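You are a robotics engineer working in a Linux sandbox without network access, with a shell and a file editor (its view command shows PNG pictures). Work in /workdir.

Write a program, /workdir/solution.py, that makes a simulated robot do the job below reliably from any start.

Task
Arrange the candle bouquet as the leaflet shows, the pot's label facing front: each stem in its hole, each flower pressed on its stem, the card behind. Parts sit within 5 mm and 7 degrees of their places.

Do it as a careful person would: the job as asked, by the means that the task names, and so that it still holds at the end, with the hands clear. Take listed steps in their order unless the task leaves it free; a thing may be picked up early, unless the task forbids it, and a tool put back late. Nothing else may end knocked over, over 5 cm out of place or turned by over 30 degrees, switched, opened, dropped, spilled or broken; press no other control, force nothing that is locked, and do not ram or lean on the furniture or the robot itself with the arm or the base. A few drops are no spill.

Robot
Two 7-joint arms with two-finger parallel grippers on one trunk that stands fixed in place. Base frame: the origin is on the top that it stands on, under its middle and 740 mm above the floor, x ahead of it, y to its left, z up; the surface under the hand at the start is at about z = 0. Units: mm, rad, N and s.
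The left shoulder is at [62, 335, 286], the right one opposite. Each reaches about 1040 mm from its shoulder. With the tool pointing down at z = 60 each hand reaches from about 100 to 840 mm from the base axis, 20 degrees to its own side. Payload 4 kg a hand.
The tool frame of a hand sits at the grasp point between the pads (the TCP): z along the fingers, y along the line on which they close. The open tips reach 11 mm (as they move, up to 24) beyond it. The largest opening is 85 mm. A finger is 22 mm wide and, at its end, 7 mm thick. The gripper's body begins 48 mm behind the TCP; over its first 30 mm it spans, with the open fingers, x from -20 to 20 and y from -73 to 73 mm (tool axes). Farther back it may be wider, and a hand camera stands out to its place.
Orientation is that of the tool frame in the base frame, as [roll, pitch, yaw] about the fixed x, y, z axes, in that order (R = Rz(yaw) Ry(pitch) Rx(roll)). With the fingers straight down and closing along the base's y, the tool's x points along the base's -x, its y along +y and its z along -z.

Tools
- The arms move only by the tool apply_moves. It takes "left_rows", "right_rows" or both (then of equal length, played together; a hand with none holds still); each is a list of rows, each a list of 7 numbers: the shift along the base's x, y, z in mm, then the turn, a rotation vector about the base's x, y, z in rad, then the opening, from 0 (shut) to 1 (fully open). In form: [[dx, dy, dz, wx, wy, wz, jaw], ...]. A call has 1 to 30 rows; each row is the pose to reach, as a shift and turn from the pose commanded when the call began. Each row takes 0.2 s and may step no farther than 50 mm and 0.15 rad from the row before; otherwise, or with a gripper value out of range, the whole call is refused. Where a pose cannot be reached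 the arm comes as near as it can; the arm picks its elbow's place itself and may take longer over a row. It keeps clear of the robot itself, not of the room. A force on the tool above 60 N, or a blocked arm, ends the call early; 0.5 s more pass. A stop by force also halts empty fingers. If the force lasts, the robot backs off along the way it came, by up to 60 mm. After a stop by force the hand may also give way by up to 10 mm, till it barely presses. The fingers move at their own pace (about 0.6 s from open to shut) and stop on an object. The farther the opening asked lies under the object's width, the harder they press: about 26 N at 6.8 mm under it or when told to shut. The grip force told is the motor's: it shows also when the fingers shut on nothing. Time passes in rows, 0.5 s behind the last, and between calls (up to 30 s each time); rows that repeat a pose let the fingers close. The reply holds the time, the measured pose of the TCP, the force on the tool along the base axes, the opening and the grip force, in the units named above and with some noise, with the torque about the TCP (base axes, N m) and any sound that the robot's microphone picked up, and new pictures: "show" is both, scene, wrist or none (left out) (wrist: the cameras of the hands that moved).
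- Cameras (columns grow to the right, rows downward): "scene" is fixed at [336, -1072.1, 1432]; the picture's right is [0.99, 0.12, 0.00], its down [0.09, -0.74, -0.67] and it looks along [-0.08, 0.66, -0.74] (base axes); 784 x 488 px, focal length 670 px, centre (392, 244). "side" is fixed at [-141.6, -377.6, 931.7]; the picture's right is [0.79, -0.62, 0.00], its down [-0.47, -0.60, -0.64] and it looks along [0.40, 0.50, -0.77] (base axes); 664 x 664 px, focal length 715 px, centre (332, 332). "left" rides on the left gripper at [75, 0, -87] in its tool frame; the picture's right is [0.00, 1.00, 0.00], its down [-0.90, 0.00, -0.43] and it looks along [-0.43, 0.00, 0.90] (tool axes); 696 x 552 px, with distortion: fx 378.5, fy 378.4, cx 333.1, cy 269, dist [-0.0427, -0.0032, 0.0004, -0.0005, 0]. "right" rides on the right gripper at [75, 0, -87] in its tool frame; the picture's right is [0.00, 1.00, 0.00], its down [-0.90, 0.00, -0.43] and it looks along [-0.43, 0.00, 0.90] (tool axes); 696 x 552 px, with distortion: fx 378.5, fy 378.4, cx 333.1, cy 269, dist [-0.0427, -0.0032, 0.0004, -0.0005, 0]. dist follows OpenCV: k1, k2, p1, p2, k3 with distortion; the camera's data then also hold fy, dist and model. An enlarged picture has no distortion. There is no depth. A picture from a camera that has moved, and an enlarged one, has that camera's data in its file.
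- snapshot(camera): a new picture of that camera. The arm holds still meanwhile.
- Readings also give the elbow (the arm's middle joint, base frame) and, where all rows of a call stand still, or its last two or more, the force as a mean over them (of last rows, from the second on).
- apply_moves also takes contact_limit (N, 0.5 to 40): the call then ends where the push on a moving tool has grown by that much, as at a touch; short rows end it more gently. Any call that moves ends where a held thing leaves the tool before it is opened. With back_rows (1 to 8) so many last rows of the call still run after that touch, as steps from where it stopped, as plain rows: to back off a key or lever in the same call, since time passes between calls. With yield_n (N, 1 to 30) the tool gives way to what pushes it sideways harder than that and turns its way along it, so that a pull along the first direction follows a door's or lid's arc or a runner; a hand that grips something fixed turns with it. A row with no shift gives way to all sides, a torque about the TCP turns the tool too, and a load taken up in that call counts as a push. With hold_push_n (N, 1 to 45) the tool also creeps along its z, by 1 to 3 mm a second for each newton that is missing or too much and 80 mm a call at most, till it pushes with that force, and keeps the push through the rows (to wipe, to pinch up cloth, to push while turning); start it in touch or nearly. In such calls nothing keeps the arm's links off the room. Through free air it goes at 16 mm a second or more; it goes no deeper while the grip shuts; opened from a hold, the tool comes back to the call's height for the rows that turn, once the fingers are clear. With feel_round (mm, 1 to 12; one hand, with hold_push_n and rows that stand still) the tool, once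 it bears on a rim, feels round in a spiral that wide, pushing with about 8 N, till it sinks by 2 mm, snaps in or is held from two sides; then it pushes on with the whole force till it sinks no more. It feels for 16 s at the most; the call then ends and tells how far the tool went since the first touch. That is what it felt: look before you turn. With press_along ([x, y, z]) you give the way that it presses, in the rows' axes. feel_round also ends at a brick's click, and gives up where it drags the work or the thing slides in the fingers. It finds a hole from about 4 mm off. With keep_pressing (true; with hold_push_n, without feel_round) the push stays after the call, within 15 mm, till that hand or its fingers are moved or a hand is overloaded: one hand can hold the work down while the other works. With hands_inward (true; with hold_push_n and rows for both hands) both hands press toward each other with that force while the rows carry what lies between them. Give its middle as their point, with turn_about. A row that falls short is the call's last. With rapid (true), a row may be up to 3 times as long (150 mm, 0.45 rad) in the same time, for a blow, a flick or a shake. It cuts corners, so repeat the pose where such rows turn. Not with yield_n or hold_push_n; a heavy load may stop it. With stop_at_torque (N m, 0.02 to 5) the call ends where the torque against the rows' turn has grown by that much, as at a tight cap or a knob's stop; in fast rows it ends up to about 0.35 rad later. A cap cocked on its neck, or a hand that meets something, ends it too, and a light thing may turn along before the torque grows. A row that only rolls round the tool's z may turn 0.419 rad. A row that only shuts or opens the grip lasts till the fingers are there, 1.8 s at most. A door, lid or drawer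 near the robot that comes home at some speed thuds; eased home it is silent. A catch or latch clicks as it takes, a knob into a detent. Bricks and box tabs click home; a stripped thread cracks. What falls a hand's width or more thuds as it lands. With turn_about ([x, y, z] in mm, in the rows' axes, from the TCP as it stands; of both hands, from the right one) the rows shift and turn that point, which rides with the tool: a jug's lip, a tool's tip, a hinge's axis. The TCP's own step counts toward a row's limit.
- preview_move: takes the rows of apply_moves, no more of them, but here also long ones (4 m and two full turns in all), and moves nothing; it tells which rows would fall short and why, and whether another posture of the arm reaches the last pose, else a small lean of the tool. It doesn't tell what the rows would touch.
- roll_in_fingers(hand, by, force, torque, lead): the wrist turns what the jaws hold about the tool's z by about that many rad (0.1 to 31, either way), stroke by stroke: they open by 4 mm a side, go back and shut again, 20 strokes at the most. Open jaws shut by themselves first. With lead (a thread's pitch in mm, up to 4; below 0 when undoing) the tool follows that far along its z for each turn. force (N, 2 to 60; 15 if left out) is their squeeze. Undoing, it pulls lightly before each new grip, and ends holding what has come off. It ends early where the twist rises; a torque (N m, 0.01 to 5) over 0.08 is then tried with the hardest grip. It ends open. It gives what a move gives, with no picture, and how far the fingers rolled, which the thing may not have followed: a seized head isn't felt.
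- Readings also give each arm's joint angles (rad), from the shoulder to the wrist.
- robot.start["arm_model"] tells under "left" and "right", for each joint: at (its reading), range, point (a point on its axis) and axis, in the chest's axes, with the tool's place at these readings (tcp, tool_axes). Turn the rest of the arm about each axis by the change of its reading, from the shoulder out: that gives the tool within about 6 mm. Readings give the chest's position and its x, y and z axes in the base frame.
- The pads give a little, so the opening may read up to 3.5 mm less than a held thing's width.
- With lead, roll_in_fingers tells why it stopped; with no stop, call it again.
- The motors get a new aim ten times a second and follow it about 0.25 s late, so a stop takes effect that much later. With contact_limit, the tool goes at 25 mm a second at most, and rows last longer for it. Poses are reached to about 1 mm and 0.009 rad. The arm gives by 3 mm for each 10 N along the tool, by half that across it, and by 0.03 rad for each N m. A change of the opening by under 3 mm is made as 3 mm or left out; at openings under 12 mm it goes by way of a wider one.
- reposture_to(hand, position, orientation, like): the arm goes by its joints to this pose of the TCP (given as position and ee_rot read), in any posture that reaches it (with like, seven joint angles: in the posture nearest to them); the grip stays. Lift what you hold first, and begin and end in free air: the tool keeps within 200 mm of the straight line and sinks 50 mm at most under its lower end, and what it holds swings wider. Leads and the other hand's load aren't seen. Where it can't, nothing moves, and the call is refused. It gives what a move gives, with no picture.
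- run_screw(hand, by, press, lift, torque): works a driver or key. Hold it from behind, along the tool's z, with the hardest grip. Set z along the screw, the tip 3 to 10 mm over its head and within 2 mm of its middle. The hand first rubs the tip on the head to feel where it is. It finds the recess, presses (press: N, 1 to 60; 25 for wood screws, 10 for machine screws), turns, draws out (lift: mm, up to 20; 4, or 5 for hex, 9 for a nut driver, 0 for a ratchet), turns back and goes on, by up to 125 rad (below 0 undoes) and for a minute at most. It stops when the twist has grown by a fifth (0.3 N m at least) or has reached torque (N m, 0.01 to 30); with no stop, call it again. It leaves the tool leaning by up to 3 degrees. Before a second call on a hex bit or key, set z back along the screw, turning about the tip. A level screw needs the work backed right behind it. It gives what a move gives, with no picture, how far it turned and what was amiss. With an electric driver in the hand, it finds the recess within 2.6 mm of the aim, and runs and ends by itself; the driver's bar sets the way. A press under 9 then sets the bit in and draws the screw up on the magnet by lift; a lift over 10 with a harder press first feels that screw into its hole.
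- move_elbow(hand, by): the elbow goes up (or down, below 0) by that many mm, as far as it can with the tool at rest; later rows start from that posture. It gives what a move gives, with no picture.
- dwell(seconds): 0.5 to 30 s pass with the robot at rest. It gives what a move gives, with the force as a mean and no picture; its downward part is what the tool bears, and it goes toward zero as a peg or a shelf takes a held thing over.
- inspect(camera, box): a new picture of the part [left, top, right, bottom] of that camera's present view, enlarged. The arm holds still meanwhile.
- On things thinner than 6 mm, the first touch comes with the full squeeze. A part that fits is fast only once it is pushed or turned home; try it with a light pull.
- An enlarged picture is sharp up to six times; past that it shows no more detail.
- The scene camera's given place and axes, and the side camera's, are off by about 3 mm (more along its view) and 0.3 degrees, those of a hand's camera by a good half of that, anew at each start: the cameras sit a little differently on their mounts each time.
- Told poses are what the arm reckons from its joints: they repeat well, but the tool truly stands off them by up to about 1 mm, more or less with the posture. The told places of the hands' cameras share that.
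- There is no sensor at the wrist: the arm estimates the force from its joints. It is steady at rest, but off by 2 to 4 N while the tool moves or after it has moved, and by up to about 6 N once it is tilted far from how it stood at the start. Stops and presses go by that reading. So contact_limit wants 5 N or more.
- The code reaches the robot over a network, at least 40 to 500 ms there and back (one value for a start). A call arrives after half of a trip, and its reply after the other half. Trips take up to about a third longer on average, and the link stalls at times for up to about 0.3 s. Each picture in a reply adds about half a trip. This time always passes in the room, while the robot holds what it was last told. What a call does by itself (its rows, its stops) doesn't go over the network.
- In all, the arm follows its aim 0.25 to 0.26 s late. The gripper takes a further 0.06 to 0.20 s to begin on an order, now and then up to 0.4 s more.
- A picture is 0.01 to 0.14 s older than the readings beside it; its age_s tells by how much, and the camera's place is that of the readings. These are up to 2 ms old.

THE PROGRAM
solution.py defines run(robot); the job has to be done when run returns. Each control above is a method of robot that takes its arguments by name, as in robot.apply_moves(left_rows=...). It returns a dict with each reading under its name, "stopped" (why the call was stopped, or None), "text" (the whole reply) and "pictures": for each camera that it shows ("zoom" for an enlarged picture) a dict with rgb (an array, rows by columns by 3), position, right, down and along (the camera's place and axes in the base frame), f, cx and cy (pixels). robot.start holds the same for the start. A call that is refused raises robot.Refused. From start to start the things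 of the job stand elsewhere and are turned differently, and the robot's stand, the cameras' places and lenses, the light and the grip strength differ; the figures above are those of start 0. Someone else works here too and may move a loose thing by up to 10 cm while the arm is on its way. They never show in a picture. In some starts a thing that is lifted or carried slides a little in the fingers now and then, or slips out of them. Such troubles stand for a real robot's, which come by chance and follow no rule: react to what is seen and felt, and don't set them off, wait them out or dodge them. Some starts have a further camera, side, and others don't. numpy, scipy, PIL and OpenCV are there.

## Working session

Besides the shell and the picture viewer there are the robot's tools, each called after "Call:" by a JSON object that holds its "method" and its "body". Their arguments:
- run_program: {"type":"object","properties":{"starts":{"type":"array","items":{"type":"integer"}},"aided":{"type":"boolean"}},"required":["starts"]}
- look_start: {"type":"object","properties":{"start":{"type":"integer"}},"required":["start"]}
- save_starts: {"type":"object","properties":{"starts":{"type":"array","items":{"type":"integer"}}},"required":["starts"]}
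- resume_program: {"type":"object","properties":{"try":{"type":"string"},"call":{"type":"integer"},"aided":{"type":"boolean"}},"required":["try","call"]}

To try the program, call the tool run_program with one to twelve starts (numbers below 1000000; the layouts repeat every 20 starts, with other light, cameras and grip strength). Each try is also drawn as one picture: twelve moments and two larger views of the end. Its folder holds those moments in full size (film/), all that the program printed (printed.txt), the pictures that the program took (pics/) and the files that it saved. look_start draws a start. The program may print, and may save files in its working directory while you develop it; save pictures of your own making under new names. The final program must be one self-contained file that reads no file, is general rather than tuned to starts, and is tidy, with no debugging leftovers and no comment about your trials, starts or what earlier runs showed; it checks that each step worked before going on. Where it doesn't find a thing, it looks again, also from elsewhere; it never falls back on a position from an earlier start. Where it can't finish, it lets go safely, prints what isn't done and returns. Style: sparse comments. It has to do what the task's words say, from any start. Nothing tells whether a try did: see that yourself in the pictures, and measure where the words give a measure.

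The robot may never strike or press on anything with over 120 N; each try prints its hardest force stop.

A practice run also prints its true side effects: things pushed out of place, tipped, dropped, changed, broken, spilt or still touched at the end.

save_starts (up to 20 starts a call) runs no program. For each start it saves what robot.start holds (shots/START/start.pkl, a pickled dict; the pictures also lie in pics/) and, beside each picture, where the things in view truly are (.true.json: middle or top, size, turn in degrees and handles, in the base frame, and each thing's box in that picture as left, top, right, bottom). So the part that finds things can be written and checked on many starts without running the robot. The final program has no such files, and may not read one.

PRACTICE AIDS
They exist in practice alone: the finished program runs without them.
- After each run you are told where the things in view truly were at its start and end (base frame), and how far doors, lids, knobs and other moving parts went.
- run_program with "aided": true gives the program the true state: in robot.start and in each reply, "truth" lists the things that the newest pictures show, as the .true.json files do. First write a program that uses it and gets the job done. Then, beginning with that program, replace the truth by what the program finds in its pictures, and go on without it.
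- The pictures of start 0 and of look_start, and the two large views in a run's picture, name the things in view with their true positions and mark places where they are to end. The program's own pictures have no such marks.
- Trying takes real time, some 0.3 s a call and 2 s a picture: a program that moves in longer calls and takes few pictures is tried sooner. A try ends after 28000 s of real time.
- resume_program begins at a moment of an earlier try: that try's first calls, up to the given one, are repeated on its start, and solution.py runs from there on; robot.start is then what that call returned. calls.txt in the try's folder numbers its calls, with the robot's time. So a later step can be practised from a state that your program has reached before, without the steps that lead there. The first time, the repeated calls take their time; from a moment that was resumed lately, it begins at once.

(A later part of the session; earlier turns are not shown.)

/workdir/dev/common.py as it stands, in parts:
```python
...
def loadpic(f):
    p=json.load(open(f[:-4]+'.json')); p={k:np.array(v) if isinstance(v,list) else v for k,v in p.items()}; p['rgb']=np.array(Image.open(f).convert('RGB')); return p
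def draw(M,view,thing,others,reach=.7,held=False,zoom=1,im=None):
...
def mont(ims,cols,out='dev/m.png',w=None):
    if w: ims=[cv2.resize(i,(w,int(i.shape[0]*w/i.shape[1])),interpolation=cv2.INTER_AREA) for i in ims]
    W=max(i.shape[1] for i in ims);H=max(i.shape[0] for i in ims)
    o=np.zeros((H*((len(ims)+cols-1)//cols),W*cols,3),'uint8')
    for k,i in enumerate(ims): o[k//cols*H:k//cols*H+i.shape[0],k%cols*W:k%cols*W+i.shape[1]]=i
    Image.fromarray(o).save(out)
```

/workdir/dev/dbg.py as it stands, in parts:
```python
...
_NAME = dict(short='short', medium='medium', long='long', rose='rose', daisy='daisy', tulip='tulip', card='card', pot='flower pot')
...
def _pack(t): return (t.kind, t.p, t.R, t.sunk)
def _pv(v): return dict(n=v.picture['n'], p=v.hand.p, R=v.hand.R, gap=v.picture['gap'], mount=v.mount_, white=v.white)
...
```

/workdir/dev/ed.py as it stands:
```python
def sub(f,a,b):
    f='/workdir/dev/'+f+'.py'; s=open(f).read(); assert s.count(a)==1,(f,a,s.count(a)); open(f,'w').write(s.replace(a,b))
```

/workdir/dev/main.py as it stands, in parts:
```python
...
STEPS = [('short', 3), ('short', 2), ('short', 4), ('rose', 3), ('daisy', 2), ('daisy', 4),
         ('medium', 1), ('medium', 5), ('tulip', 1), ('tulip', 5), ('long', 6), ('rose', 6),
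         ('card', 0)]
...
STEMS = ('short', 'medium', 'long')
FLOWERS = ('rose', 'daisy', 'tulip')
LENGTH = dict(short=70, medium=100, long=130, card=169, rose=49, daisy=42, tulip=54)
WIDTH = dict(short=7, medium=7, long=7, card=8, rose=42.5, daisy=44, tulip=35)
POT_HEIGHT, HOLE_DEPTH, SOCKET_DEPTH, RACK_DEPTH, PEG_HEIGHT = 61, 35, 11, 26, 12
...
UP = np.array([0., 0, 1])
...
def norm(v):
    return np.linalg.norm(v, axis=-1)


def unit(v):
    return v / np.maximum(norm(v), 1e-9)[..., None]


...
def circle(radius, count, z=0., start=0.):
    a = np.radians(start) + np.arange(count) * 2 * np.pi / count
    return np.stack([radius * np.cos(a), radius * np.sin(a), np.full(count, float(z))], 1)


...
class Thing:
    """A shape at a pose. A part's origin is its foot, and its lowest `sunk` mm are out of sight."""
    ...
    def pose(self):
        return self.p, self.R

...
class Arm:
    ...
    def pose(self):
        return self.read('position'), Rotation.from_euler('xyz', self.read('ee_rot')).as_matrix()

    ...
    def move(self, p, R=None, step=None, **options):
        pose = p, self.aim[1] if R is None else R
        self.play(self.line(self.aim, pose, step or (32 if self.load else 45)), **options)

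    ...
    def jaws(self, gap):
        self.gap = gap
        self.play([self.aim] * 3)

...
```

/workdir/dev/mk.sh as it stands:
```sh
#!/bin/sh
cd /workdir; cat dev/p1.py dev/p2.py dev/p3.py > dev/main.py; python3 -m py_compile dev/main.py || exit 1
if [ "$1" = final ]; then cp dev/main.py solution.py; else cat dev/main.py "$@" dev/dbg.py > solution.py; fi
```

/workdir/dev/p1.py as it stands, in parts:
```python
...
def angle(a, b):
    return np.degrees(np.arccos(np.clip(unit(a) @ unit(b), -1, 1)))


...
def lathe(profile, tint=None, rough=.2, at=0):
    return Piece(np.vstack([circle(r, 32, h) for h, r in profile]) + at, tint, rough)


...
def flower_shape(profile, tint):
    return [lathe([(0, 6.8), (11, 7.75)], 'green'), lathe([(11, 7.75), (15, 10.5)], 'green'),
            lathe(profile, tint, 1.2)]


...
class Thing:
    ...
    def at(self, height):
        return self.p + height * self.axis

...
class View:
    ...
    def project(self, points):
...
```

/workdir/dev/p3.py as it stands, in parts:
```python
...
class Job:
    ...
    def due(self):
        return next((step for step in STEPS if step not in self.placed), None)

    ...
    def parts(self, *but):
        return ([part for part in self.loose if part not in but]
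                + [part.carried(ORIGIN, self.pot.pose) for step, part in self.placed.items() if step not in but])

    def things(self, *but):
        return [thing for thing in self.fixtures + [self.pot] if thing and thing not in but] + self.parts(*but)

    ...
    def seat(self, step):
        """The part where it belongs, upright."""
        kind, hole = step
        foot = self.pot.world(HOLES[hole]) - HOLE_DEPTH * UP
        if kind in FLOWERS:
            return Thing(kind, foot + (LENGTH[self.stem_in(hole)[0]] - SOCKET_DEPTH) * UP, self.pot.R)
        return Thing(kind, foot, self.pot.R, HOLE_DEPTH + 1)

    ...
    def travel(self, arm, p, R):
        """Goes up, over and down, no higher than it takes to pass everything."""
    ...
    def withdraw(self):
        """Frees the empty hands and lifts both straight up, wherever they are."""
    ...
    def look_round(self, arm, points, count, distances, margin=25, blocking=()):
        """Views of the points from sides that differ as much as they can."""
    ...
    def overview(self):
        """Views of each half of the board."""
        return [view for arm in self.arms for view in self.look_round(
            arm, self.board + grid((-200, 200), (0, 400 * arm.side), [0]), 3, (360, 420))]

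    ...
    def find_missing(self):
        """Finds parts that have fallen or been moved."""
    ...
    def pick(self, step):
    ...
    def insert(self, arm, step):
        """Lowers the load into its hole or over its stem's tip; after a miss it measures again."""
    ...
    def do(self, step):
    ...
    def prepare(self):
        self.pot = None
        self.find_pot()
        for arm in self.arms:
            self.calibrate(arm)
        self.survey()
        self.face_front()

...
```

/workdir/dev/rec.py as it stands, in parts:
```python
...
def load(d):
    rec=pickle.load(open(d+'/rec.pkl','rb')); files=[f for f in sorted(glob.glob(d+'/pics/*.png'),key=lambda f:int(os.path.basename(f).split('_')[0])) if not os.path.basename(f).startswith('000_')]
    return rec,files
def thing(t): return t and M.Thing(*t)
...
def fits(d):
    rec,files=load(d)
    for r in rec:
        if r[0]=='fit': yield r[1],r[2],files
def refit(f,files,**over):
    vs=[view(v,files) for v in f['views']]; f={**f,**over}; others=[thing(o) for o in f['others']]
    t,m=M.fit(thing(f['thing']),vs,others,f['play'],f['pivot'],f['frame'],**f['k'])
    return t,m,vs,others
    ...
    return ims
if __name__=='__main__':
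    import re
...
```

View /workdir/dev/m.png

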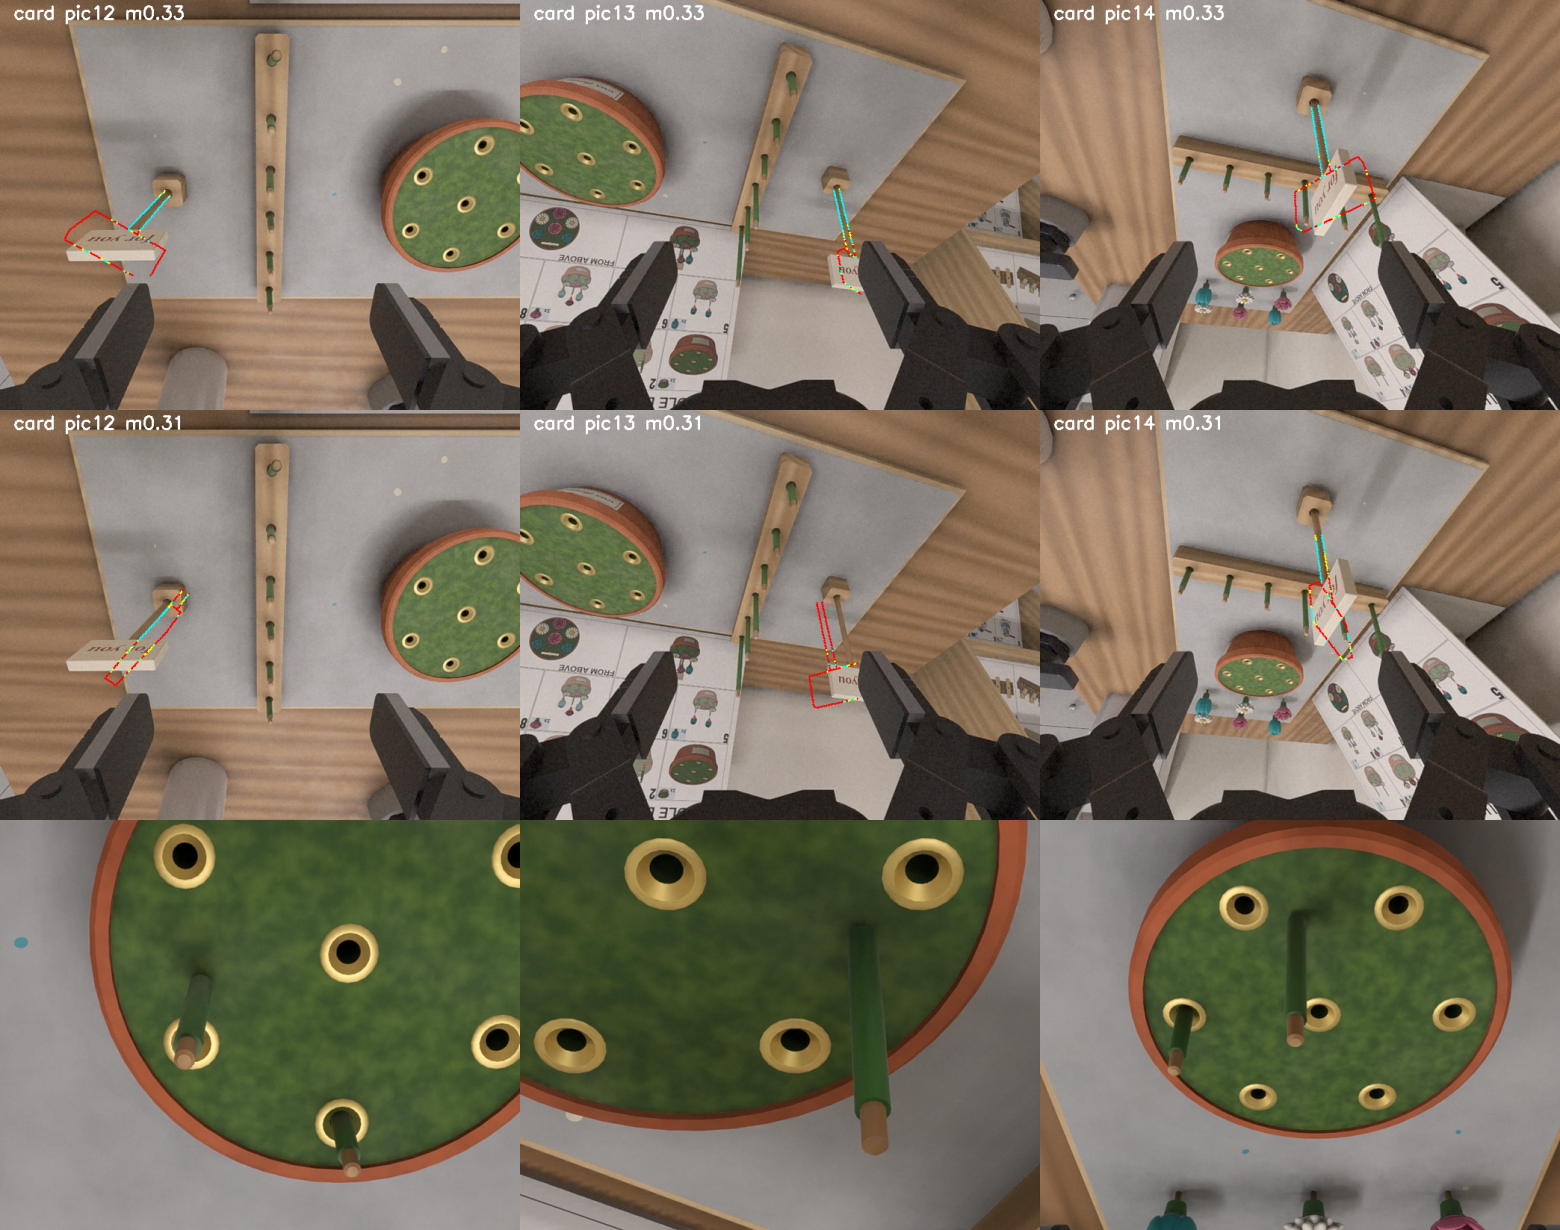

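```bash
cd /workdir; grep -H mount runs/018*/log.txt runs/017*/log.txt | cut -c1-140; cat > dev/t10.py <<'E'
import sys; sys.path.insert(0,'dev')
from rec import *
for d in sys.argv[1:]:
    E=[];
    for tag,f,files in fits(d):
        if tag=='survey' and f['truth']:
            t=thing(f['out']); e=t.middle-f['truth']['centre']
            if M.norm(e)<8: E.append((t.kind in M.FLOWERS,*e,sorted(f['match'])[-2]))
    E=np.array(E); print(d,[ (E[E[:,0]==k,1:4].mean(0).round(1).tolist(), np.sort(E[E[:,0]==k,4])[:3].round(2).tolist()) for k in (0,1)])
E
python3 dev/t10.py runs/018* runs/017*; awk '$1<60' runs/018_start2/log.txt | grep ' l ' | cut -c1-130 | tail -14
```

```text
runs/018_start0/log.txt:  53.5   mount [0.3 2.3 3.4] [0.08, 0.03, -0.13] pot [315.4  28.7  71.8] white [164.6 161.6 157.7]
runs/018_start0/log.txt:  83.8   mount [ 1.3 -0.6 -0.7] [0.02, -0.18, -0.01] pot [314.8  29.7  71.8] white [180.9 175.6 170.4]
runs/018_start1/log.txt:  38.7   mount [ 1.6  0.2 -1.2] [0.11, -0.05, 0.07] pot [315.6 -70.   72.9] white [158.6 157.2 150.7]
runs/018_start1/log.txt:  63.3   mount [-0.8 -0.7 -1.1] [0.12, -0.12, 0.18] pot [313.5 -69.8  73.7] white [171.1 167.1 160. ]
runs/018_start2/log.txt:  36.6   mount [ 0.3 -0.5  2.9] [-0.11, -0.1, -0.02] pot [365.5  30.6  72.3] white [150.5 144.3 142.6]
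runs/018_start2/log.txt:  61.6   mount [ 0.6  0.4 -0.5] [0.1, -0.01, 0.18] pot [364.  30.  73.] white [161.4 156.5 153.6]
runs/018_start3/log.txt:  40.0   mount [ 4.   1.3 -3.6] [-0.04, -0.05, 0.02] pot [315.2 -19.2  72.5] white [152.  147.4 147.4]
runs/018_start3/log.txt:  72.1   mount [ 1.5 -0.7 -2. ] [0.05, -0.22, -0.06] pot [314.2 -19.   72.9] white [137.8 140.4 138.3]
runs/017_start22/log.txt:  58.9   mount [ 1.5 -0.6 -1.1] [0.05, 0.05, -0.11] pot [364.1  28.6  72.9] white [137.6 139.7 140.2]
runs/017_start22/log.txt:  89.9   mount [ 0.9 -0.3 -0.4] [-0.09, -0.16, -0.01] pot [364.8  29.8  73. ] white [142.4 136.1 133. ]
runs/017_start26/log.txt:  44.6   mount [ 2.2 -1.7  0.4] [-0.24, -0.09, -0.31] pot [315.1 -70.9  72.1] white [162.8 156.  152.1]
runs/017_start26/log.txt:  78.6   mount [-0.1 -1.  -1.6] [-0.17, 0.04, -0.05] pot [314.2 -69.9  74.6] white [134.6 129.  123.8]
runs/017_start28/log.txt:  50.3   mount [ 0.4 -2.1 -1.9] [-0.13, -0.02, -0.08] pot [ 364.1 -169.5   73.8] white [134.3 129.6 123.2]
runs/017_start28/log.txt:  83.3   mount [-2.8 -1.5  5.2] [-0.12, -0.07, 0.07] pot [ 365.1 -169.6   73.6] white [139.5 126.6 118. ]
runs/017_start28/log.txt: 147.2   mount [ 0.  -2.4 -2.2] [-0.16, -0.01, -0.13] pot [ 364.  -169.7   74.2] white [138.9 134.1 128. ]
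runs/017_start28/log.txt: 180.7   mount [-3.3 -2.6  4.9] [-0.26, 0.05, -0.37] pot [ 364.9 -169.6   73.6] white [141.1 128.  118.9]
runs/017_start29/log.txt:  55.4   mount [-0.4 -2.3  1.6] [-0.09, -0.12, -0.04] pot [ 315.1 -120.6   73.1] white [204.8 198.6 192.9]
runs/017_start29/log.txt:  90.5   mount [ 0.7 -0.8  0.5] [-0.13, -0.07, -0.29] pot [ 314.5 -119.7   73.3] white [151.9 145.7 141.1]
runs/018_start0 [([0.9, -1.0, -1.3], [0.68, 0.69, 0.71]), ([-0.3, -0.3, -1.2], [0.81, 0.83, 0.88])]
runs/018_start1 [([0.2, 0.0, 0.2], [0.65, 0.67, 0.7]), ([-1.3, 0.5, 0.4], [0.8, 0.81, 0.88])]
runs/018_start2 [([1.8, 0.4, -0.2], [0.31, 0.39, 0.63]), ([-0.8, 0.0, 0.1], [0.75, 0.82, 0.9])]
runs/018_start3 [([-0.6, 0.5, -0.2], [0.64, 0.71, 0.71]), ([-0.7, 1.0, -0.2], [0.85, 0.85, 0.94])]
runs/017_start22 [([-0.9, -1.2, -0.1], [0.6, 0.67, 0.7]), ([-0.4, -0.1, 0.3], [0.87, 0.88, 0.92])]
runs/017_start26 [([-1.0, -0.3, 1.0], [0.77]), ([-0.3, 1.2, 1.2], [0.9])]
runs/017_start28 [([-1.7, 1.3, 0.7], [0.41, 0.61, 0.74]), ([0.3, 0.7, 0.5], [0.75, 0.76, 0.9])]
runs/017_start29 [([0.1, -0.3, 0.1], [0.67, 0.73, 0.74]), ([-0.2, 0.5, 0.3], [0.81, 0.83, 0.9])]
   5.0     . l 20 [397.6 208.8 386.4] F [ 0.1  1.6 -1.4] g 85.2 0.1 q [-0.1  0.1 -0.5  1.5  0.1  1.5  0.2] 
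   6.7     . l 5 [400.  199.8 390.2] F [-1.5  0.1 -2.2] g 85.2 0.1 q [-0.   0.1 -0.5  1.5  0.1  1.6 -0.4] 
  14.9     . l 4 [407.3 360.9 389.7] F [ 0.2  2.  -1.1] g 85.2 0.1 q [-0.3  0.1 -0.3  1.5  0.   1.6  0.1] 
  19.3     . l 9 [357.4  30.7 216.4] F [ 0.1  1.2 -1.5] g 85.2 0.0 q [ 0.4  0.4 -0.6  1.7  0.2  1.1 -1. ] 
  24.8     . l 20 [326.5  29.3 210.2] F [-1.5  1.2 -1. ] g 85.2 0.1 q [ 0.4  0.6 -1.   1.7  0.7  1.4  0.6] 
  27.0     . l 8 [314.   29.6 207.5] F [-1.6  1.1  0.3] g 85.2 0.1 q [ 0.2  0.5 -1.3  2.   1.   1.2  1.2] 
  30.3     . l 13 [362.3 -18.2 207.3] F [-0.1  0.9  0.1] g 85.2 0.1 q [ 0.6  0.8 -0.8  1.3  0.6  1.7  0.2] 
  35.1     . l 20 [363.6  58.9 208.3] F [-0.5 -0.2  0.7] g 85.2 0.0 q [ 0.2  0.4 -0.4  1.8 -0.3  1.  -1.3] 
  36.6     . l 5 [362.6  78.1 207.2] F [-0.5  2.2  1.5] g 85.2 0.1 q [ 0.2  0.2 -0.3  2.  -0.4  0.7 -1.7] 
  41.1     . l 16 [407.2 360.7 390.6] F [-0.2  0.9 -2.3] g 85.2 0.0 q [-0.2  0.1 -0.2  1.5  0.   1.6  0.1] 
```

```bash
cd /workdir/dev; cat > x2.py <<'E'


# ======== practice only: scatters parts and photographs them, for offline work on the search ========
import os as _os
_seed = int(_os.getcwd().split('start')[-1]); _rng = np.random.default_rng(_seed + 1000)
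def _work(self):
    self.withdraw(); self.prepare(); self.find_missing()
    for _ in range([0, 3, 6, 8, 3, 5][_seed % 6]): self.do(self.due())
    rest = [s for s in STEPS if s not in self.placed]; steps = []
    for s in rest:
        if s[0] not in [t[0] for t in steps]: steps.append(s)
    stems = [s for s in steps if s[0] in STEMS]
    for step in steps:
        try:
            arm = self.pick(step); here = arm.pose[0]; seat = self.seat(step)
            goal = seat.p + (HOLE_DEPTH + 25 if step[0] not in FLOWERS else 36) * UP - arm.pose[1] @ arm.load.p
            top = max(goal[2], here[2] + 50) + _rng.uniform(0, 25)
            if len(self.placed) > 3: top += 60
            share = _rng.uniform(.8, 1.05) if _rng.random() < .45 else _rng.uniform(.1, .8)
            spot = here + share * (goal - here); spot[2] = top
            way = unit((goal - here) * [1, 1, 0])
            self.travel(arm, spot - 60 * way, arm.pose[1])
            moving = _rng.random() < .7
            if not moving: arm.move(spot)
            arm.load = None; arm.gap = WIDTH[step[0]] + 14
            arm.move(spot + 20 * way * moving, step=_rng.uniform(10, 30)); arm.jaws(arm.gap)
            arm.move(arm.pose[0] + 110 * UP)
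            self.withdraw()
        except Mishap as e: print(step, e); self.withdraw()
    views = self.overview(); known = self.parts(); truth = {}
    for r in _REC:
        if r[0] == 'pic' and r[1] >= views[0].picture['n']:
            for x in r[3] or []: truth[x['name'], tuple(x['centre'])] = x
    for step in steps:
        kind = step[0]
        c = [x for x in truth.values() if _NAME[kind] in x['name'] and all(norm(k.middle - x['centre']) > 9 for k in known if k.kind == kind)]
        if len(c) != 1: print(kind, 'unseen', len(c)); continue
        x = c[0]; m = np.array(x['centre']); print(kind, (m - self.board).round().tolist(), x['tilt'], end='; ')
        try:
            arm = max(self.arms, key=lambda arm: arm.side * (m - self.board)[1])
            self.fixtures.append(Thing('post', m - 400 * UP))
            pts = m + _rng.normal(size=3) * 5 + circle(LENGTH[kind] / 2, 8)
            close = self.look_round(arm, pts, 4, (220, 270), 30, self.things()[:3] + self.parts())
        except Mishap as e: print(e); self.withdraw(); close = []
        finally: self.fixtures.pop()
        _REC.append(('case', dict(kind=kind, truth=x, views=[_pv(v) for v in views], close=[_pv(v) for v in close], parts=[_pack(o) for o in known], things=[_pack(o) for o in self.things()], pot=_pack(self.pot), board=self.board, placed={s: _pack(t) for s, t in self.placed.items()}, all=list(truth.values()))))
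Job.work = _work
E
./mk.sh dev/x2.py
```

```text
(no output)
```

Call:
{"method": "run_program", "body": {"starts": [4,6,7,8,9,11], "aided": true}}

```text
start 4: the program ran to its end; ended at 588 s after 282 calls; force stops 0; side effects: none; picture: runs/019_start4/film.png
truly, at the start (base frame, mm): long stem middle [438.0, 120.0, 78.0], turned -90.0 degrees; medium stem middle [339.0, 121.0, 63.0], turned -90.0 degrees; medium stem middle [389.0, 121.0, 63.0], turned -90.0 degrees; short stem middle [240.0, 120.0, 48.0], turned -90.0 degrees; short stem middle [190.0, 120.0, 48.0], turned -90.0 degrees; short stem middle [290.0, 120.0, 48.0], turned -90.0 degrees; card pick middle [317.0, 228.0, 98.0], turned -90.0 degrees; wax rose middle [315.0, -370.0, 49.0], turned -90.0 degrees; wax tulip middle [410.0, -370.0, 51.0], turned -90.0 degrees; wax tulip middle [220.0, -275.0, 51.0], turned -90.0 degrees; wax daisy middle [220.0, -370.0, 45.0], turned -90.0 degrees; wax rose middle [410.0, -275.0, 49.0], turned -90.0 degrees; wax daisy middle [315.0, -275.0, 45.0], turned -90.0 degrees; bouquet leaflet middle [587.0, -65.0, 133.0], turned -90.0 degrees; flower pot middle [315.0, -70.0, 44.0], turned -90.0 degrees; pale work board middle [315.0, -70.0, 19.0], turned -90.0 degrees
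truly, at the end (base frame, mm): long stem middle [379.0, 38.0, 16.0], turned 138.0 degrees; medium stem middle [286.0, 67.0, 16.0], turned -113.0 degrees; medium stem middle [392.0, 121.0, 63.0], turned -88.0 degrees; short stem middle [259.0, -70.0, 73.0], turned -88.0 degrees; short stem middle [287.0, -119.0, 73.0], turned -72.0 degrees; short stem middle [287.0, -21.0, 73.0], turned -92.0 degrees; card pick middle [406.0, 85.0, 29.0], turned -104.0 degrees; wax rose middle [315.0, -370.0, 49.0], turned -90.0 degrees; wax tulip middle [410.0, -370.0, 51.0], turned -90.0 degrees; wax tulip middle [245.0, -187.0, 30.0], turned 58.0 degrees; wax daisy middle [220.0, -370.0, 45.0], turned -90.0 degrees; wax rose middle [343.0, -202.0, 33.0], turned 124.0 degrees; wax daisy middle [311.0, -108.0, 90.0], turned -111.0 degrees; flower pot middle [315.0, -70.0, 44.0], turned -90.0 degrees; pale work board middle [315.0, -70.0, 19.0], turned -90.0 degrees; bouquet leaflet middle [587.0, -65.0, 133.0], turned -90.0 degrees
rose [28.0, -133.0, 20.0] 142; daisy [-4.0, -39.0, 77.0] 57; medium [-29.0, 136.0, 3.0] 90; tulip [-70.0, -118.0, 17.0] 66; long [64.0, 107.0, 3.0] 90; card [91.0, 154.0, 16.0] 99; t 587.9 pics 68 cpu 52 MB 390

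start 6: the program ran to its end; ended at 508 s after 245 calls; force stops 0; side effects: none; picture: runs/019_start6/film.png
truly, at the start (base frame, mm): long stem middle [438.0, 120.0, 78.0], turned -90.0 degrees; medium stem middle [339.0, 121.0, 63.0], turned -90.0 degrees; medium stem middle [389.0, 121.0, 63.0], turned -90.0 degrees; short stem middle [240.0, 120.0, 48.0], turned -90.0 degrees; short stem middle [190.0, 120.0, 48.0], turned -90.0 degrees; short stem middle [290.0, 120.0, 48.0], turned -90.0 degrees; card pick middle [317.0, 228.0, 98.0], turned -90.0 degrees; wax rose middle [315.0, -370.0, 49.0], turned -90.0 degrees; wax tulip middle [410.0, -370.0, 51.0], turned -90.0 degrees; wax tulip middle [220.0, -275.0, 51.0], turned -90.0 degrees; wax daisy middle [220.0, -370.0, 45.0], turned -90.0 degrees; wax rose middle [410.0, -275.0, 49.0], turned -90.0 degrees; wax daisy middle [315.0, -275.0, 45.0], turned -90.0 degrees; bouquet leaflet middle [589.0, -53.0, 133.0], turned -91.0 degrees; flower pot middle [315.0, -70.0, 44.0], turned -90.0 degrees; pale work board middle [315.0, -70.0, 19.0], turned -90.0 degrees
truly, at the end (base frame, mm): long stem middle [298.0, 30.0, 16.0], turned -116.0 degrees; medium stem middle [388.0, -7.0, 16.0], turned -132.0 degrees; medium stem middle [389.0, 121.0, 63.0], turned -90.0 degrees; short stem middle [240.0, 120.0, 48.0], turned -68.0 degrees; short stem middle [190.0, 120.0, 48.0], turned -90.0 degrees; short stem middle [290.0, 120.0, 48.0], turned -90.0 degrees; card pick middle [413.0, 80.0, 17.0], turned -94.0 degrees; wax rose middle [315.0, -370.0, 49.0], turned -90.0 degrees; wax tulip middle [410.0, -370.0, 51.0], turned -90.0 degrees; wax tulip middle [209.0, -232.0,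 31.0], turned -33.0 degrees; wax daisy middle [220.0, -370.0, 45.0], turned -90.0 degrees; wax rose middle [316.0, -111.0, 93.0], turned -11.0 degrees; wax daisy middle [319.0, -308.0, 30.0], turned -105.0 degrees; flower pot middle [315.0, -70.0, 44.0], turned -90.0 degrees; pale work board middle [315.0, -70.0, 19.0], turned -90.0 degrees; bouquet leaflet middle [589.0, -53.0, 133.0], turned -91.0 degrees
short [-75.0, 189.0, 36.0] 0; rose [1.0, -42.0, 81.0] 80; daisy [4.0, -239.0, 18.0] 56; medium [73.0, 62.0, 4.0] 90; tulip [-106.0, -163.0, 19.0] 90; long [-17.0, 99.0, 4.0] 90; card [98.0, 149.0, 5.0] 90; t 508.2 pics 61 cpu 34 MB 393

start 7: the program ran to its end; ended at 620 s after 280 calls; force stops 0; side effects: none; picture: runs/019_start7/film.png
truly, at the start (base frame, mm): long stem middle [488.0, 170.0, 78.0], turned -90.0 degrees; medium stem middle [389.0, 171.0, 63.0], turned -90.0 degrees; medium stem middle [439.0, 171.0, 63.0], turned -90.0 degrees; short stem middle [290.0, 170.0, 48.0], turned -90.0 degrees; short stem middle [240.0, 170.0, 48.0], turned -90.0 degrees; short stem middle [340.0, 170.0, 48.0], turned -90.0 degrees; card pick middle [367.0, 278.0, 98.0], turned -90.0 degrees; wax rose middle [365.0, -320.0, 49.0], turned -90.0 degrees; wax tulip middle [460.0, -320.0, 51.0], turned -90.0 degrees; wax tulip middle [270.0, -225.0, 51.0], turned -90.0 degrees; wax daisy middle [270.0, -320.0, 45.0], turned -90.0 degrees; wax rose middle [460.0, -225.0, 49.0], turned -90.0 degrees; wax daisy middle [365.0, -225.0, 45.0], turned -90.0 degrees; flower pot middle [365.0, -20.0, 44.0], turned -90.0 degrees; pale work board middle [365.0, -20.0, 19.0], turned -90.0 degrees; bouquet leaflet middle [635.0, -20.0, 133.0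], turned -90.0 degrees
truly, at the end (base frame, mm): long stem middle [373.0, 88.0, 20.0], turned 105.0 degrees; medium stem middle [422.0, 71.0, 16.0], turned -154.0 degrees; medium stem middle [440.0, 170.0, 63.0], turned -90.0 degrees; short stem middle [309.0, -20.0, 73.0], turned -75.0 degrees; short stem middle [337.0, -69.0, 73.0], turned -76.0 degrees; short stem middle [337.0, 29.0, 73.0], turned -76.0 degrees; card pick middle [446.0, 309.0, 17.0], turned 6.0 degrees; wax rose middle [365.0, -320.0, 49.0], turned -90.0 degrees; wax tulip middle [460.0, -320.0, 51.0], turned -90.0 degrees; wax tulip middle [276.0, -142.0, 30.0], turned -74.0 degrees; wax daisy middle [270.0, -320.0, 45.0], turned -90.0 degrees; wax rose middle [423.0, -127.0, 31.0], turned -44.0 degrees; wax daisy middle [386.0, -145.0, 32.0], turned 51.0 degrees; pale work board middle [365.0, -20.0, 19.0], turned -90.0 degrees; flower pot middle [365.0, -20.0, 44.0], turned -90.0 degrees; bouquet leaflet middle [635.0, -20.0, 133.0], turned -90.0 degrees
rose [58.0, -108.0, 19.0] 60; daisy [21.0, -126.0, 20.0] 151; medium [57.0, 90.0, 4.0] 90; tulip [-89.0, -123.0, 18.0] 66; long [8.0, 107.0, 8.0] 94; card [81.0, 328.0, 5.0] 90; t 619.3 pics 68 cpu 50 MB 390

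start 8: the program ran to its end; ended at 640 s after 329 calls; force stops 0; side effects: none; picture: runs/019_start8/film.png
truly, at the start (base frame, mm): long stem middle [488.0, 20.0, 78.0], turned -90.0 degrees; medium stem middle [389.0, 21.0, 63.0], turned -90.0 degrees; medium stem middle [439.0, 21.0, 63.0], turned -90.0 degrees; short stem middle [290.0, 20.0, 48.0], turned -90.0 degrees; short stem middle [240.0, 20.0, 48.0], turned -90.0 degrees; short stem middle [340.0, 20.0, 48.0], turned -90.0 degrees; card pick middle [367.0, 128.0, 98.0], turned -90.0 degrees; wax rose middle [365.0, -470.0, 49.0], turned -90.0 degrees; wax tulip middle [460.0, -470.0, 51.0], turned -90.0 degrees; wax tulip middle [270.0, -375.0, 51.0], turned -90.0 degrees; wax daisy middle [270.0, -470.0, 45.0], turned -90.0 degrees; wax rose middle [460.0, -375.0, 49.0], turned -90.0 degrees; wax daisy middle [365.0, -375.0, 45.0], turned -90.0 degrees; flower pot middle [365.0, -170.0, 44.0], turned -90.0 degrees; pale work board middle [365.0, -170.0, 19.0], turned -90.0 degrees; bouquet leaflet middle [635.0, -170.0, 133.0], turned -90.0 degrees
truly, at the end (base frame, mm): long stem middle [344.0, -134.0, 78.0], turned 82.0 degrees; medium stem middle [427.0, -58.0, 16.0], turned -139.0 degrees; medium stem middle [440.0, 20.0, 63.0], turned -91.0 degrees; short stem middle [309.0, -170.0, 73.0], turned -64.0 degrees; short stem middle [336.0, -219.0, 73.0], turned -80.0 degrees; short stem middle [338.0, -122.0, 73.0], turned -87.0 degrees; card pick middle [457.0, 18.0, 50.0], turned -136.0 degrees; wax rose middle [380.0, -317.0, 33.0], turned 101.0 degrees; wax tulip middle [460.0, -470.0, 51.0], turned -90.0 degrees; wax tulip middle [377.0, -206.0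, 90.0], turned -84.0 degrees; wax daisy middle [335.0, -220.0, 118.0], turned -89.0 degrees; wax rose middle [308.0, -171.0, 122.0], turned -89.0 degrees; wax daisy middle [339.0, -121.0, 118.0], turned -91.0 degrees; flower pot middle [365.0, -170.0, 44.0], turned -90.0 degrees; pale work board middle [365.0, -170.0, 19.0], turned -90.0 degrees; bouquet leaflet middle [635.0, -170.0, 133.0], turned -90.0 degrees
medium [62.0, 112.0, 2.0] 90; tulip [12.0, -36.0, 76.0] 67; long [-21.0, 36.0, 64.0] 89; rose [15.0, -147.0, 19.0] 142; card [92.0, 188.0, 36.0] 113; t 639.8 pics 78 cpu 58 MB 393

start 9: the program ran to its end; ended at 610 s after 330 calls; force stops 0; side effects: none; picture: runs/019_start9/film.png
truly, at the start (base frame, mm): long stem middle [438.0, 70.0, 78.0], turned -90.0 degrees; medium stem middle [339.0, 71.0, 63.0], turned -90.0 degrees; medium stem middle [389.0, 71.0, 63.0], turned -90.0 degrees; short stem middle [240.0, 70.0, 48.0], turned -90.0 degrees; short stem middle [190.0, 70.0, 48.0], turned -90.0 degrees; short stem middle [290.0, 70.0, 48.0], turned -90.0 degrees; card pick middle [317.0, 178.0, 98.0], turned -90.0 degrees; wax rose middle [315.0, -420.0, 49.0], turned -90.0 degrees; wax tulip middle [410.0, -420.0, 51.0], turned -90.0 degrees; wax tulip middle [220.0, -325.0, 51.0], turned -90.0 degrees; wax daisy middle [220.0, -420.0, 45.0], turned -90.0 degrees; wax rose middle [410.0, -325.0, 49.0], turned -90.0 degrees; wax daisy middle [315.0, -325.0, 45.0], turned -90.0 degrees; bouquet leaflet middle [585.0, -120.0, 133.0], turned -90.0 degrees; flower pot middle [315.0, -120.0, 44.0], turned -90.0 degrees; pale work board middle [315.0, -120.0, 19.0], turned -90.0 degrees
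truly, at the end (base frame, mm): long stem middle [349.0, -5.0, 16.0], turned -62.0 degrees; medium stem middle [343.0, -72.0, 88.0], turned -91.0 degrees; medium stem middle [345.0, -169.0, 88.0], turned -90.0 degrees; short stem middle [258.0, -121.0, 73.0], turned -85.0 degrees; short stem middle [286.0, -169.0, 73.0], turned -99.0 degrees; short stem middle [287.0, -72.0, 73.0], turned -99.0 degrees; card pick middle [402.0, 33.0, 17.0], turned -99.0 degrees; wax rose middle [324.0, -177.0, 135.0], turned -83.0 degrees; wax tulip middle [410.0, -420.0, 51.0], turned -90.0 degrees; wax tulip middle [320.0, -129.0, 90.0], turned -86.0 degrees; wax daisy middle [284.0, -169.0, 118.0], turned -88.0 degrees; wax rose middle [257.0, -121.0, 122.0], turned -86.0 degrees; wax daisy middle [289.0, -72.0, 118.0], turned -89.0 degrees; flower pot middle [315.0, -120.0, 44.0], turned -90.0 degrees; pale work board middle [315.0, -120.0, 19.0], turned -90.0 degrees; bouquet leaflet middle [585.0, -120.0, 133.0], turned -90.0 degrees
tulip [4.0, -9.0, 79.0] 65; long [33.0, 115.0, 5.0] 90; rose [8.0, -57.0, 124.0] 55; card [86.0, 153.0, 6.0] 90; t 609.9 pics 81 cpu 61 MB 391

start 11: the program ran to its end; ended at 615 s after 320 calls; force stops 0; side effects: none; picture: runs/019_start11/film.png
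truly, at the start (base frame, mm): long stem middle [488.0, 170.0, 78.0], turned -90.0 degrees; medium stem middle [389.0, 171.0, 63.0], turned -90.0 degrees; medium stem middle [439.0, 171.0, 63.0], turned -90.0 degrees; short stem middle [290.0, 170.0, 48.0], turned -90.0 degrees; short stem middle [240.0, 170.0, 48.0], turned -90.0 degrees; short stem middle [340.0, 170.0, 48.0], turned -90.0 degrees; card pick middle [367.0, 278.0, 98.0], turned -90.0 degrees; wax rose middle [365.0, -320.0, 49.0], turned -90.0 degrees; wax tulip middle [460.0, -320.0, 51.0], turned -90.0 degrees; wax tulip middle [270.0, -225.0, 51.0], turned -90.0 degrees; wax daisy middle [270.0, -320.0, 45.0], turned -90.0 degrees; wax rose middle [460.0, -225.0, 49.0], turned -90.0 degrees; wax daisy middle [365.0, -225.0, 45.0], turned -90.0 degrees; flower pot middle [365.0, -20.0, 44.0], turned -90.0 degrees; bouquet leaflet middle [635.0, -20.0, 133.0], turned -90.0 degrees; pale work board middle [365.0, -20.0, 19.0], turned -90.0 degrees
truly, at the end (base frame, mm): long stem middle [365.0, 83.0, 21.0], turned -134.0 degrees; medium stem middle [407.0, 91.0, 16.0], turned 131.0 degrees; medium stem middle [440.0, 170.0, 63.0], turned -90.0 degrees; short stem middle [308.0, -20.0, 73.0], turned -84.0 degrees; short stem middle [337.0, -68.0, 73.0], turned -76.0 degrees; short stem middle [338.0, 29.0, 73.0], turned -84.0 degrees; card pick middle [459.0, -2.0, 17.0], turned -136.0 degrees; wax rose middle [364.0, -298.0, 38.0], turned -86.0 degrees; wax tulip middle [460.0, -320.0, 51.0], turned -90.0 degrees; wax tulip middle [374.0, -13.0, 90.0], turned -20.0 degrees; wax daisy middle [312.0, -249.0, 32.0], turned 98.0 degrees; wax rose middle [307.0, -21.0, 122.0], turned -87.0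 degrees; wax daisy middle [339.0, 30.0, 118.0], turned -90.0 degrees; flower pot middle [365.0, -20.0, 44.0], turned -90.0 degrees; bouquet leaflet middle [635.0, -20.0, 133.0], turned -90.0 degrees; pale work board middle [365.0, -20.0, 19.0], turned -90.0 degrees
daisy [-52.0, -229.0, 20.0] 151; medium [43.0, 111.0, 4.0] 90; tulip [10.0, 7.0, 78.0] 66; long [1.0, 103.0, 9.0] 95; rose [0.0, -278.0, 26.0] 0; card [95.0, 18.0, 5.0] 90; t 614.7 pics 78 cpu 58 MB 391
```

```bash
cd /workdir; cat > dev/cs.py <<'E'
import sys; sys.path.insert(0,'dev')
from rec import *
def cases(pat='runs/019*'):
    for d in sorted(glob.glob(pat)):
        rec,files=load(d)
        for r in rec:
            if r[0]=='case': yield d.split('start')[1],r[1],files
if __name__=='__main__':
    ims=[]
    for s,c,files in cases():
        if c['close']:
            im=loadpic(files[c['close'][0]['n']])['rgb'].copy(); cv2.putText(im,f"{s} {c['kind']} {c['truth']['tilt']}",(5,45),0,1.6,(255,255,0),3); ims.append(im)
    print(len(ims)); mont(ims,7,w=224)
E
python3 dev/cs.py; python3 -c "
import sys; sys.path.insert(0,'dev')
from cs import *
print(next(cases())[1]['truth'])"
```

```text
34
{'name': 'wax daisy', 'centre': [312.0, -249.0, 32.0], 'size': [44.0, 44.0, 42.0], 'yaw': 98.0, 'tilt': 151, 'foot_top_z': [0.0, 63.0]}
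```

View /workdir/dev/m.png

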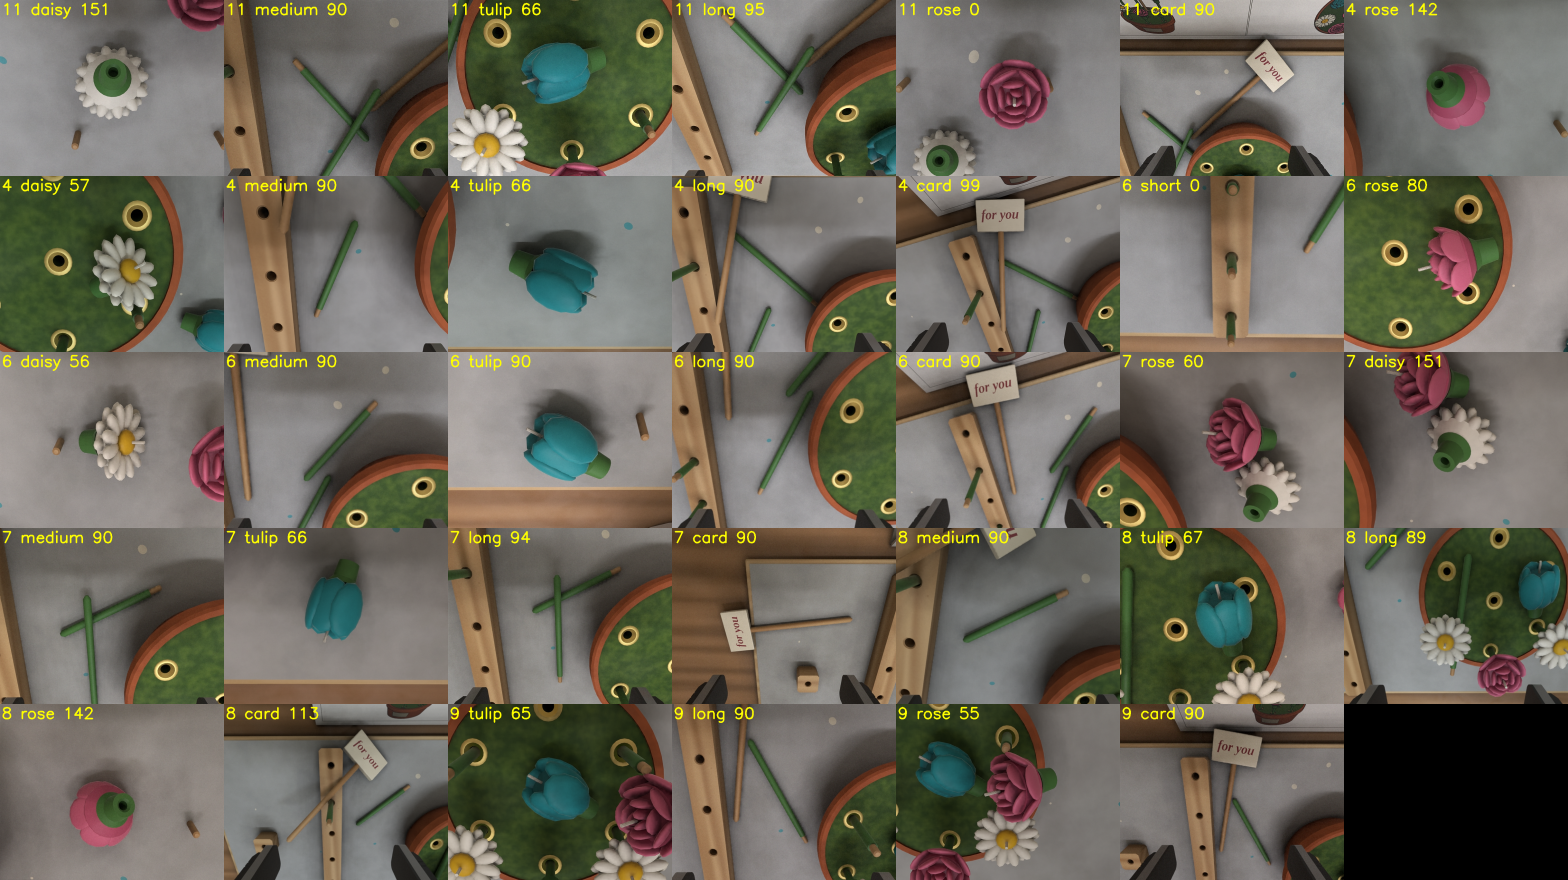

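```bash
cd /workdir/dev; cp p1.py p1_a.py; cp p3.py p3_a.py; python3 - <<'E'
from ed import sub
sub('p1',"""def flower_shape(profile, tint):
    return [lathe([(0, 6.8), (11, 7.75)], 'green'), lathe([(11, 7.75), (15, 10.5)], 'green'),
            lathe(profile, tint, 1.2)]
""","""def flower_shape(length, profile, tint):
    return [lathe([(0, 6.8), (11, 7.75)], 'green'), lathe([(11, 7.75), (15, 10.5)], 'green'),
            lathe(profile, tint, 1.2), lathe([(profile[-1][0], 1), (length, 1)], 'paper', .3)]
""")
for k in ('rose','tulip','daisy'): sub('p1',f"{k}=flower_shape([",f"{k}=flower_shape(LENGTH['{k}'], [")
E
./mk.sh; cd ..; python3 - <<'E'
import sys; sys.path.insert(0,'dev')
from rec import *
ims=[]
for d in ('runs/018_start0','runs/019_start9'):
  for tag,f,files in fits(d):
    if tag in('take','check_load') and f['thing'][0] in M.FLOWERS and len(ims)<12:
        t,m,vs,o=refit(f,files); im=draw(M,vs[0],t,o,zoom=2); c=(vs[0].project(t.at(M.LENGTH[t.kind]-12))*2).astype(int)
        x,y=np.clip(c-200,0,np.array(im.shape[1::-1])-400); ims.append(im[y:y+400,x:x+400]); print(tag,t.kind,np.round(m,2),round(M.angle(t.axis,M.UP),1),round(M.angle(thing(f['out']).axis,M.UP),1),f['truth']['tilt'])
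mont(ims,4,w=390)
E
```

```text
take rose [0.99] 0.4 0.5 0
check_load rose [0.99] 2.0 0.9 2
take daisy [0.69] 1.6 0.9 0
check_load daisy [0.83] 1.3 0.5 1
take daisy [0.76] 1.9 0.8 0
check_load daisy [0.9] 2.9 1.4 3
take tulip [0.96] 0.1 0.1 0
take tulip [0.97] 19.5 18.7 20
check_load tulip [0.96] 3.4 1.8 3
take tulip [0.93] 0.3 0.3 0
check_load tulip [0.99] 1.9 0.8 2
take rose [0.99] 0.1 0.3 0
```

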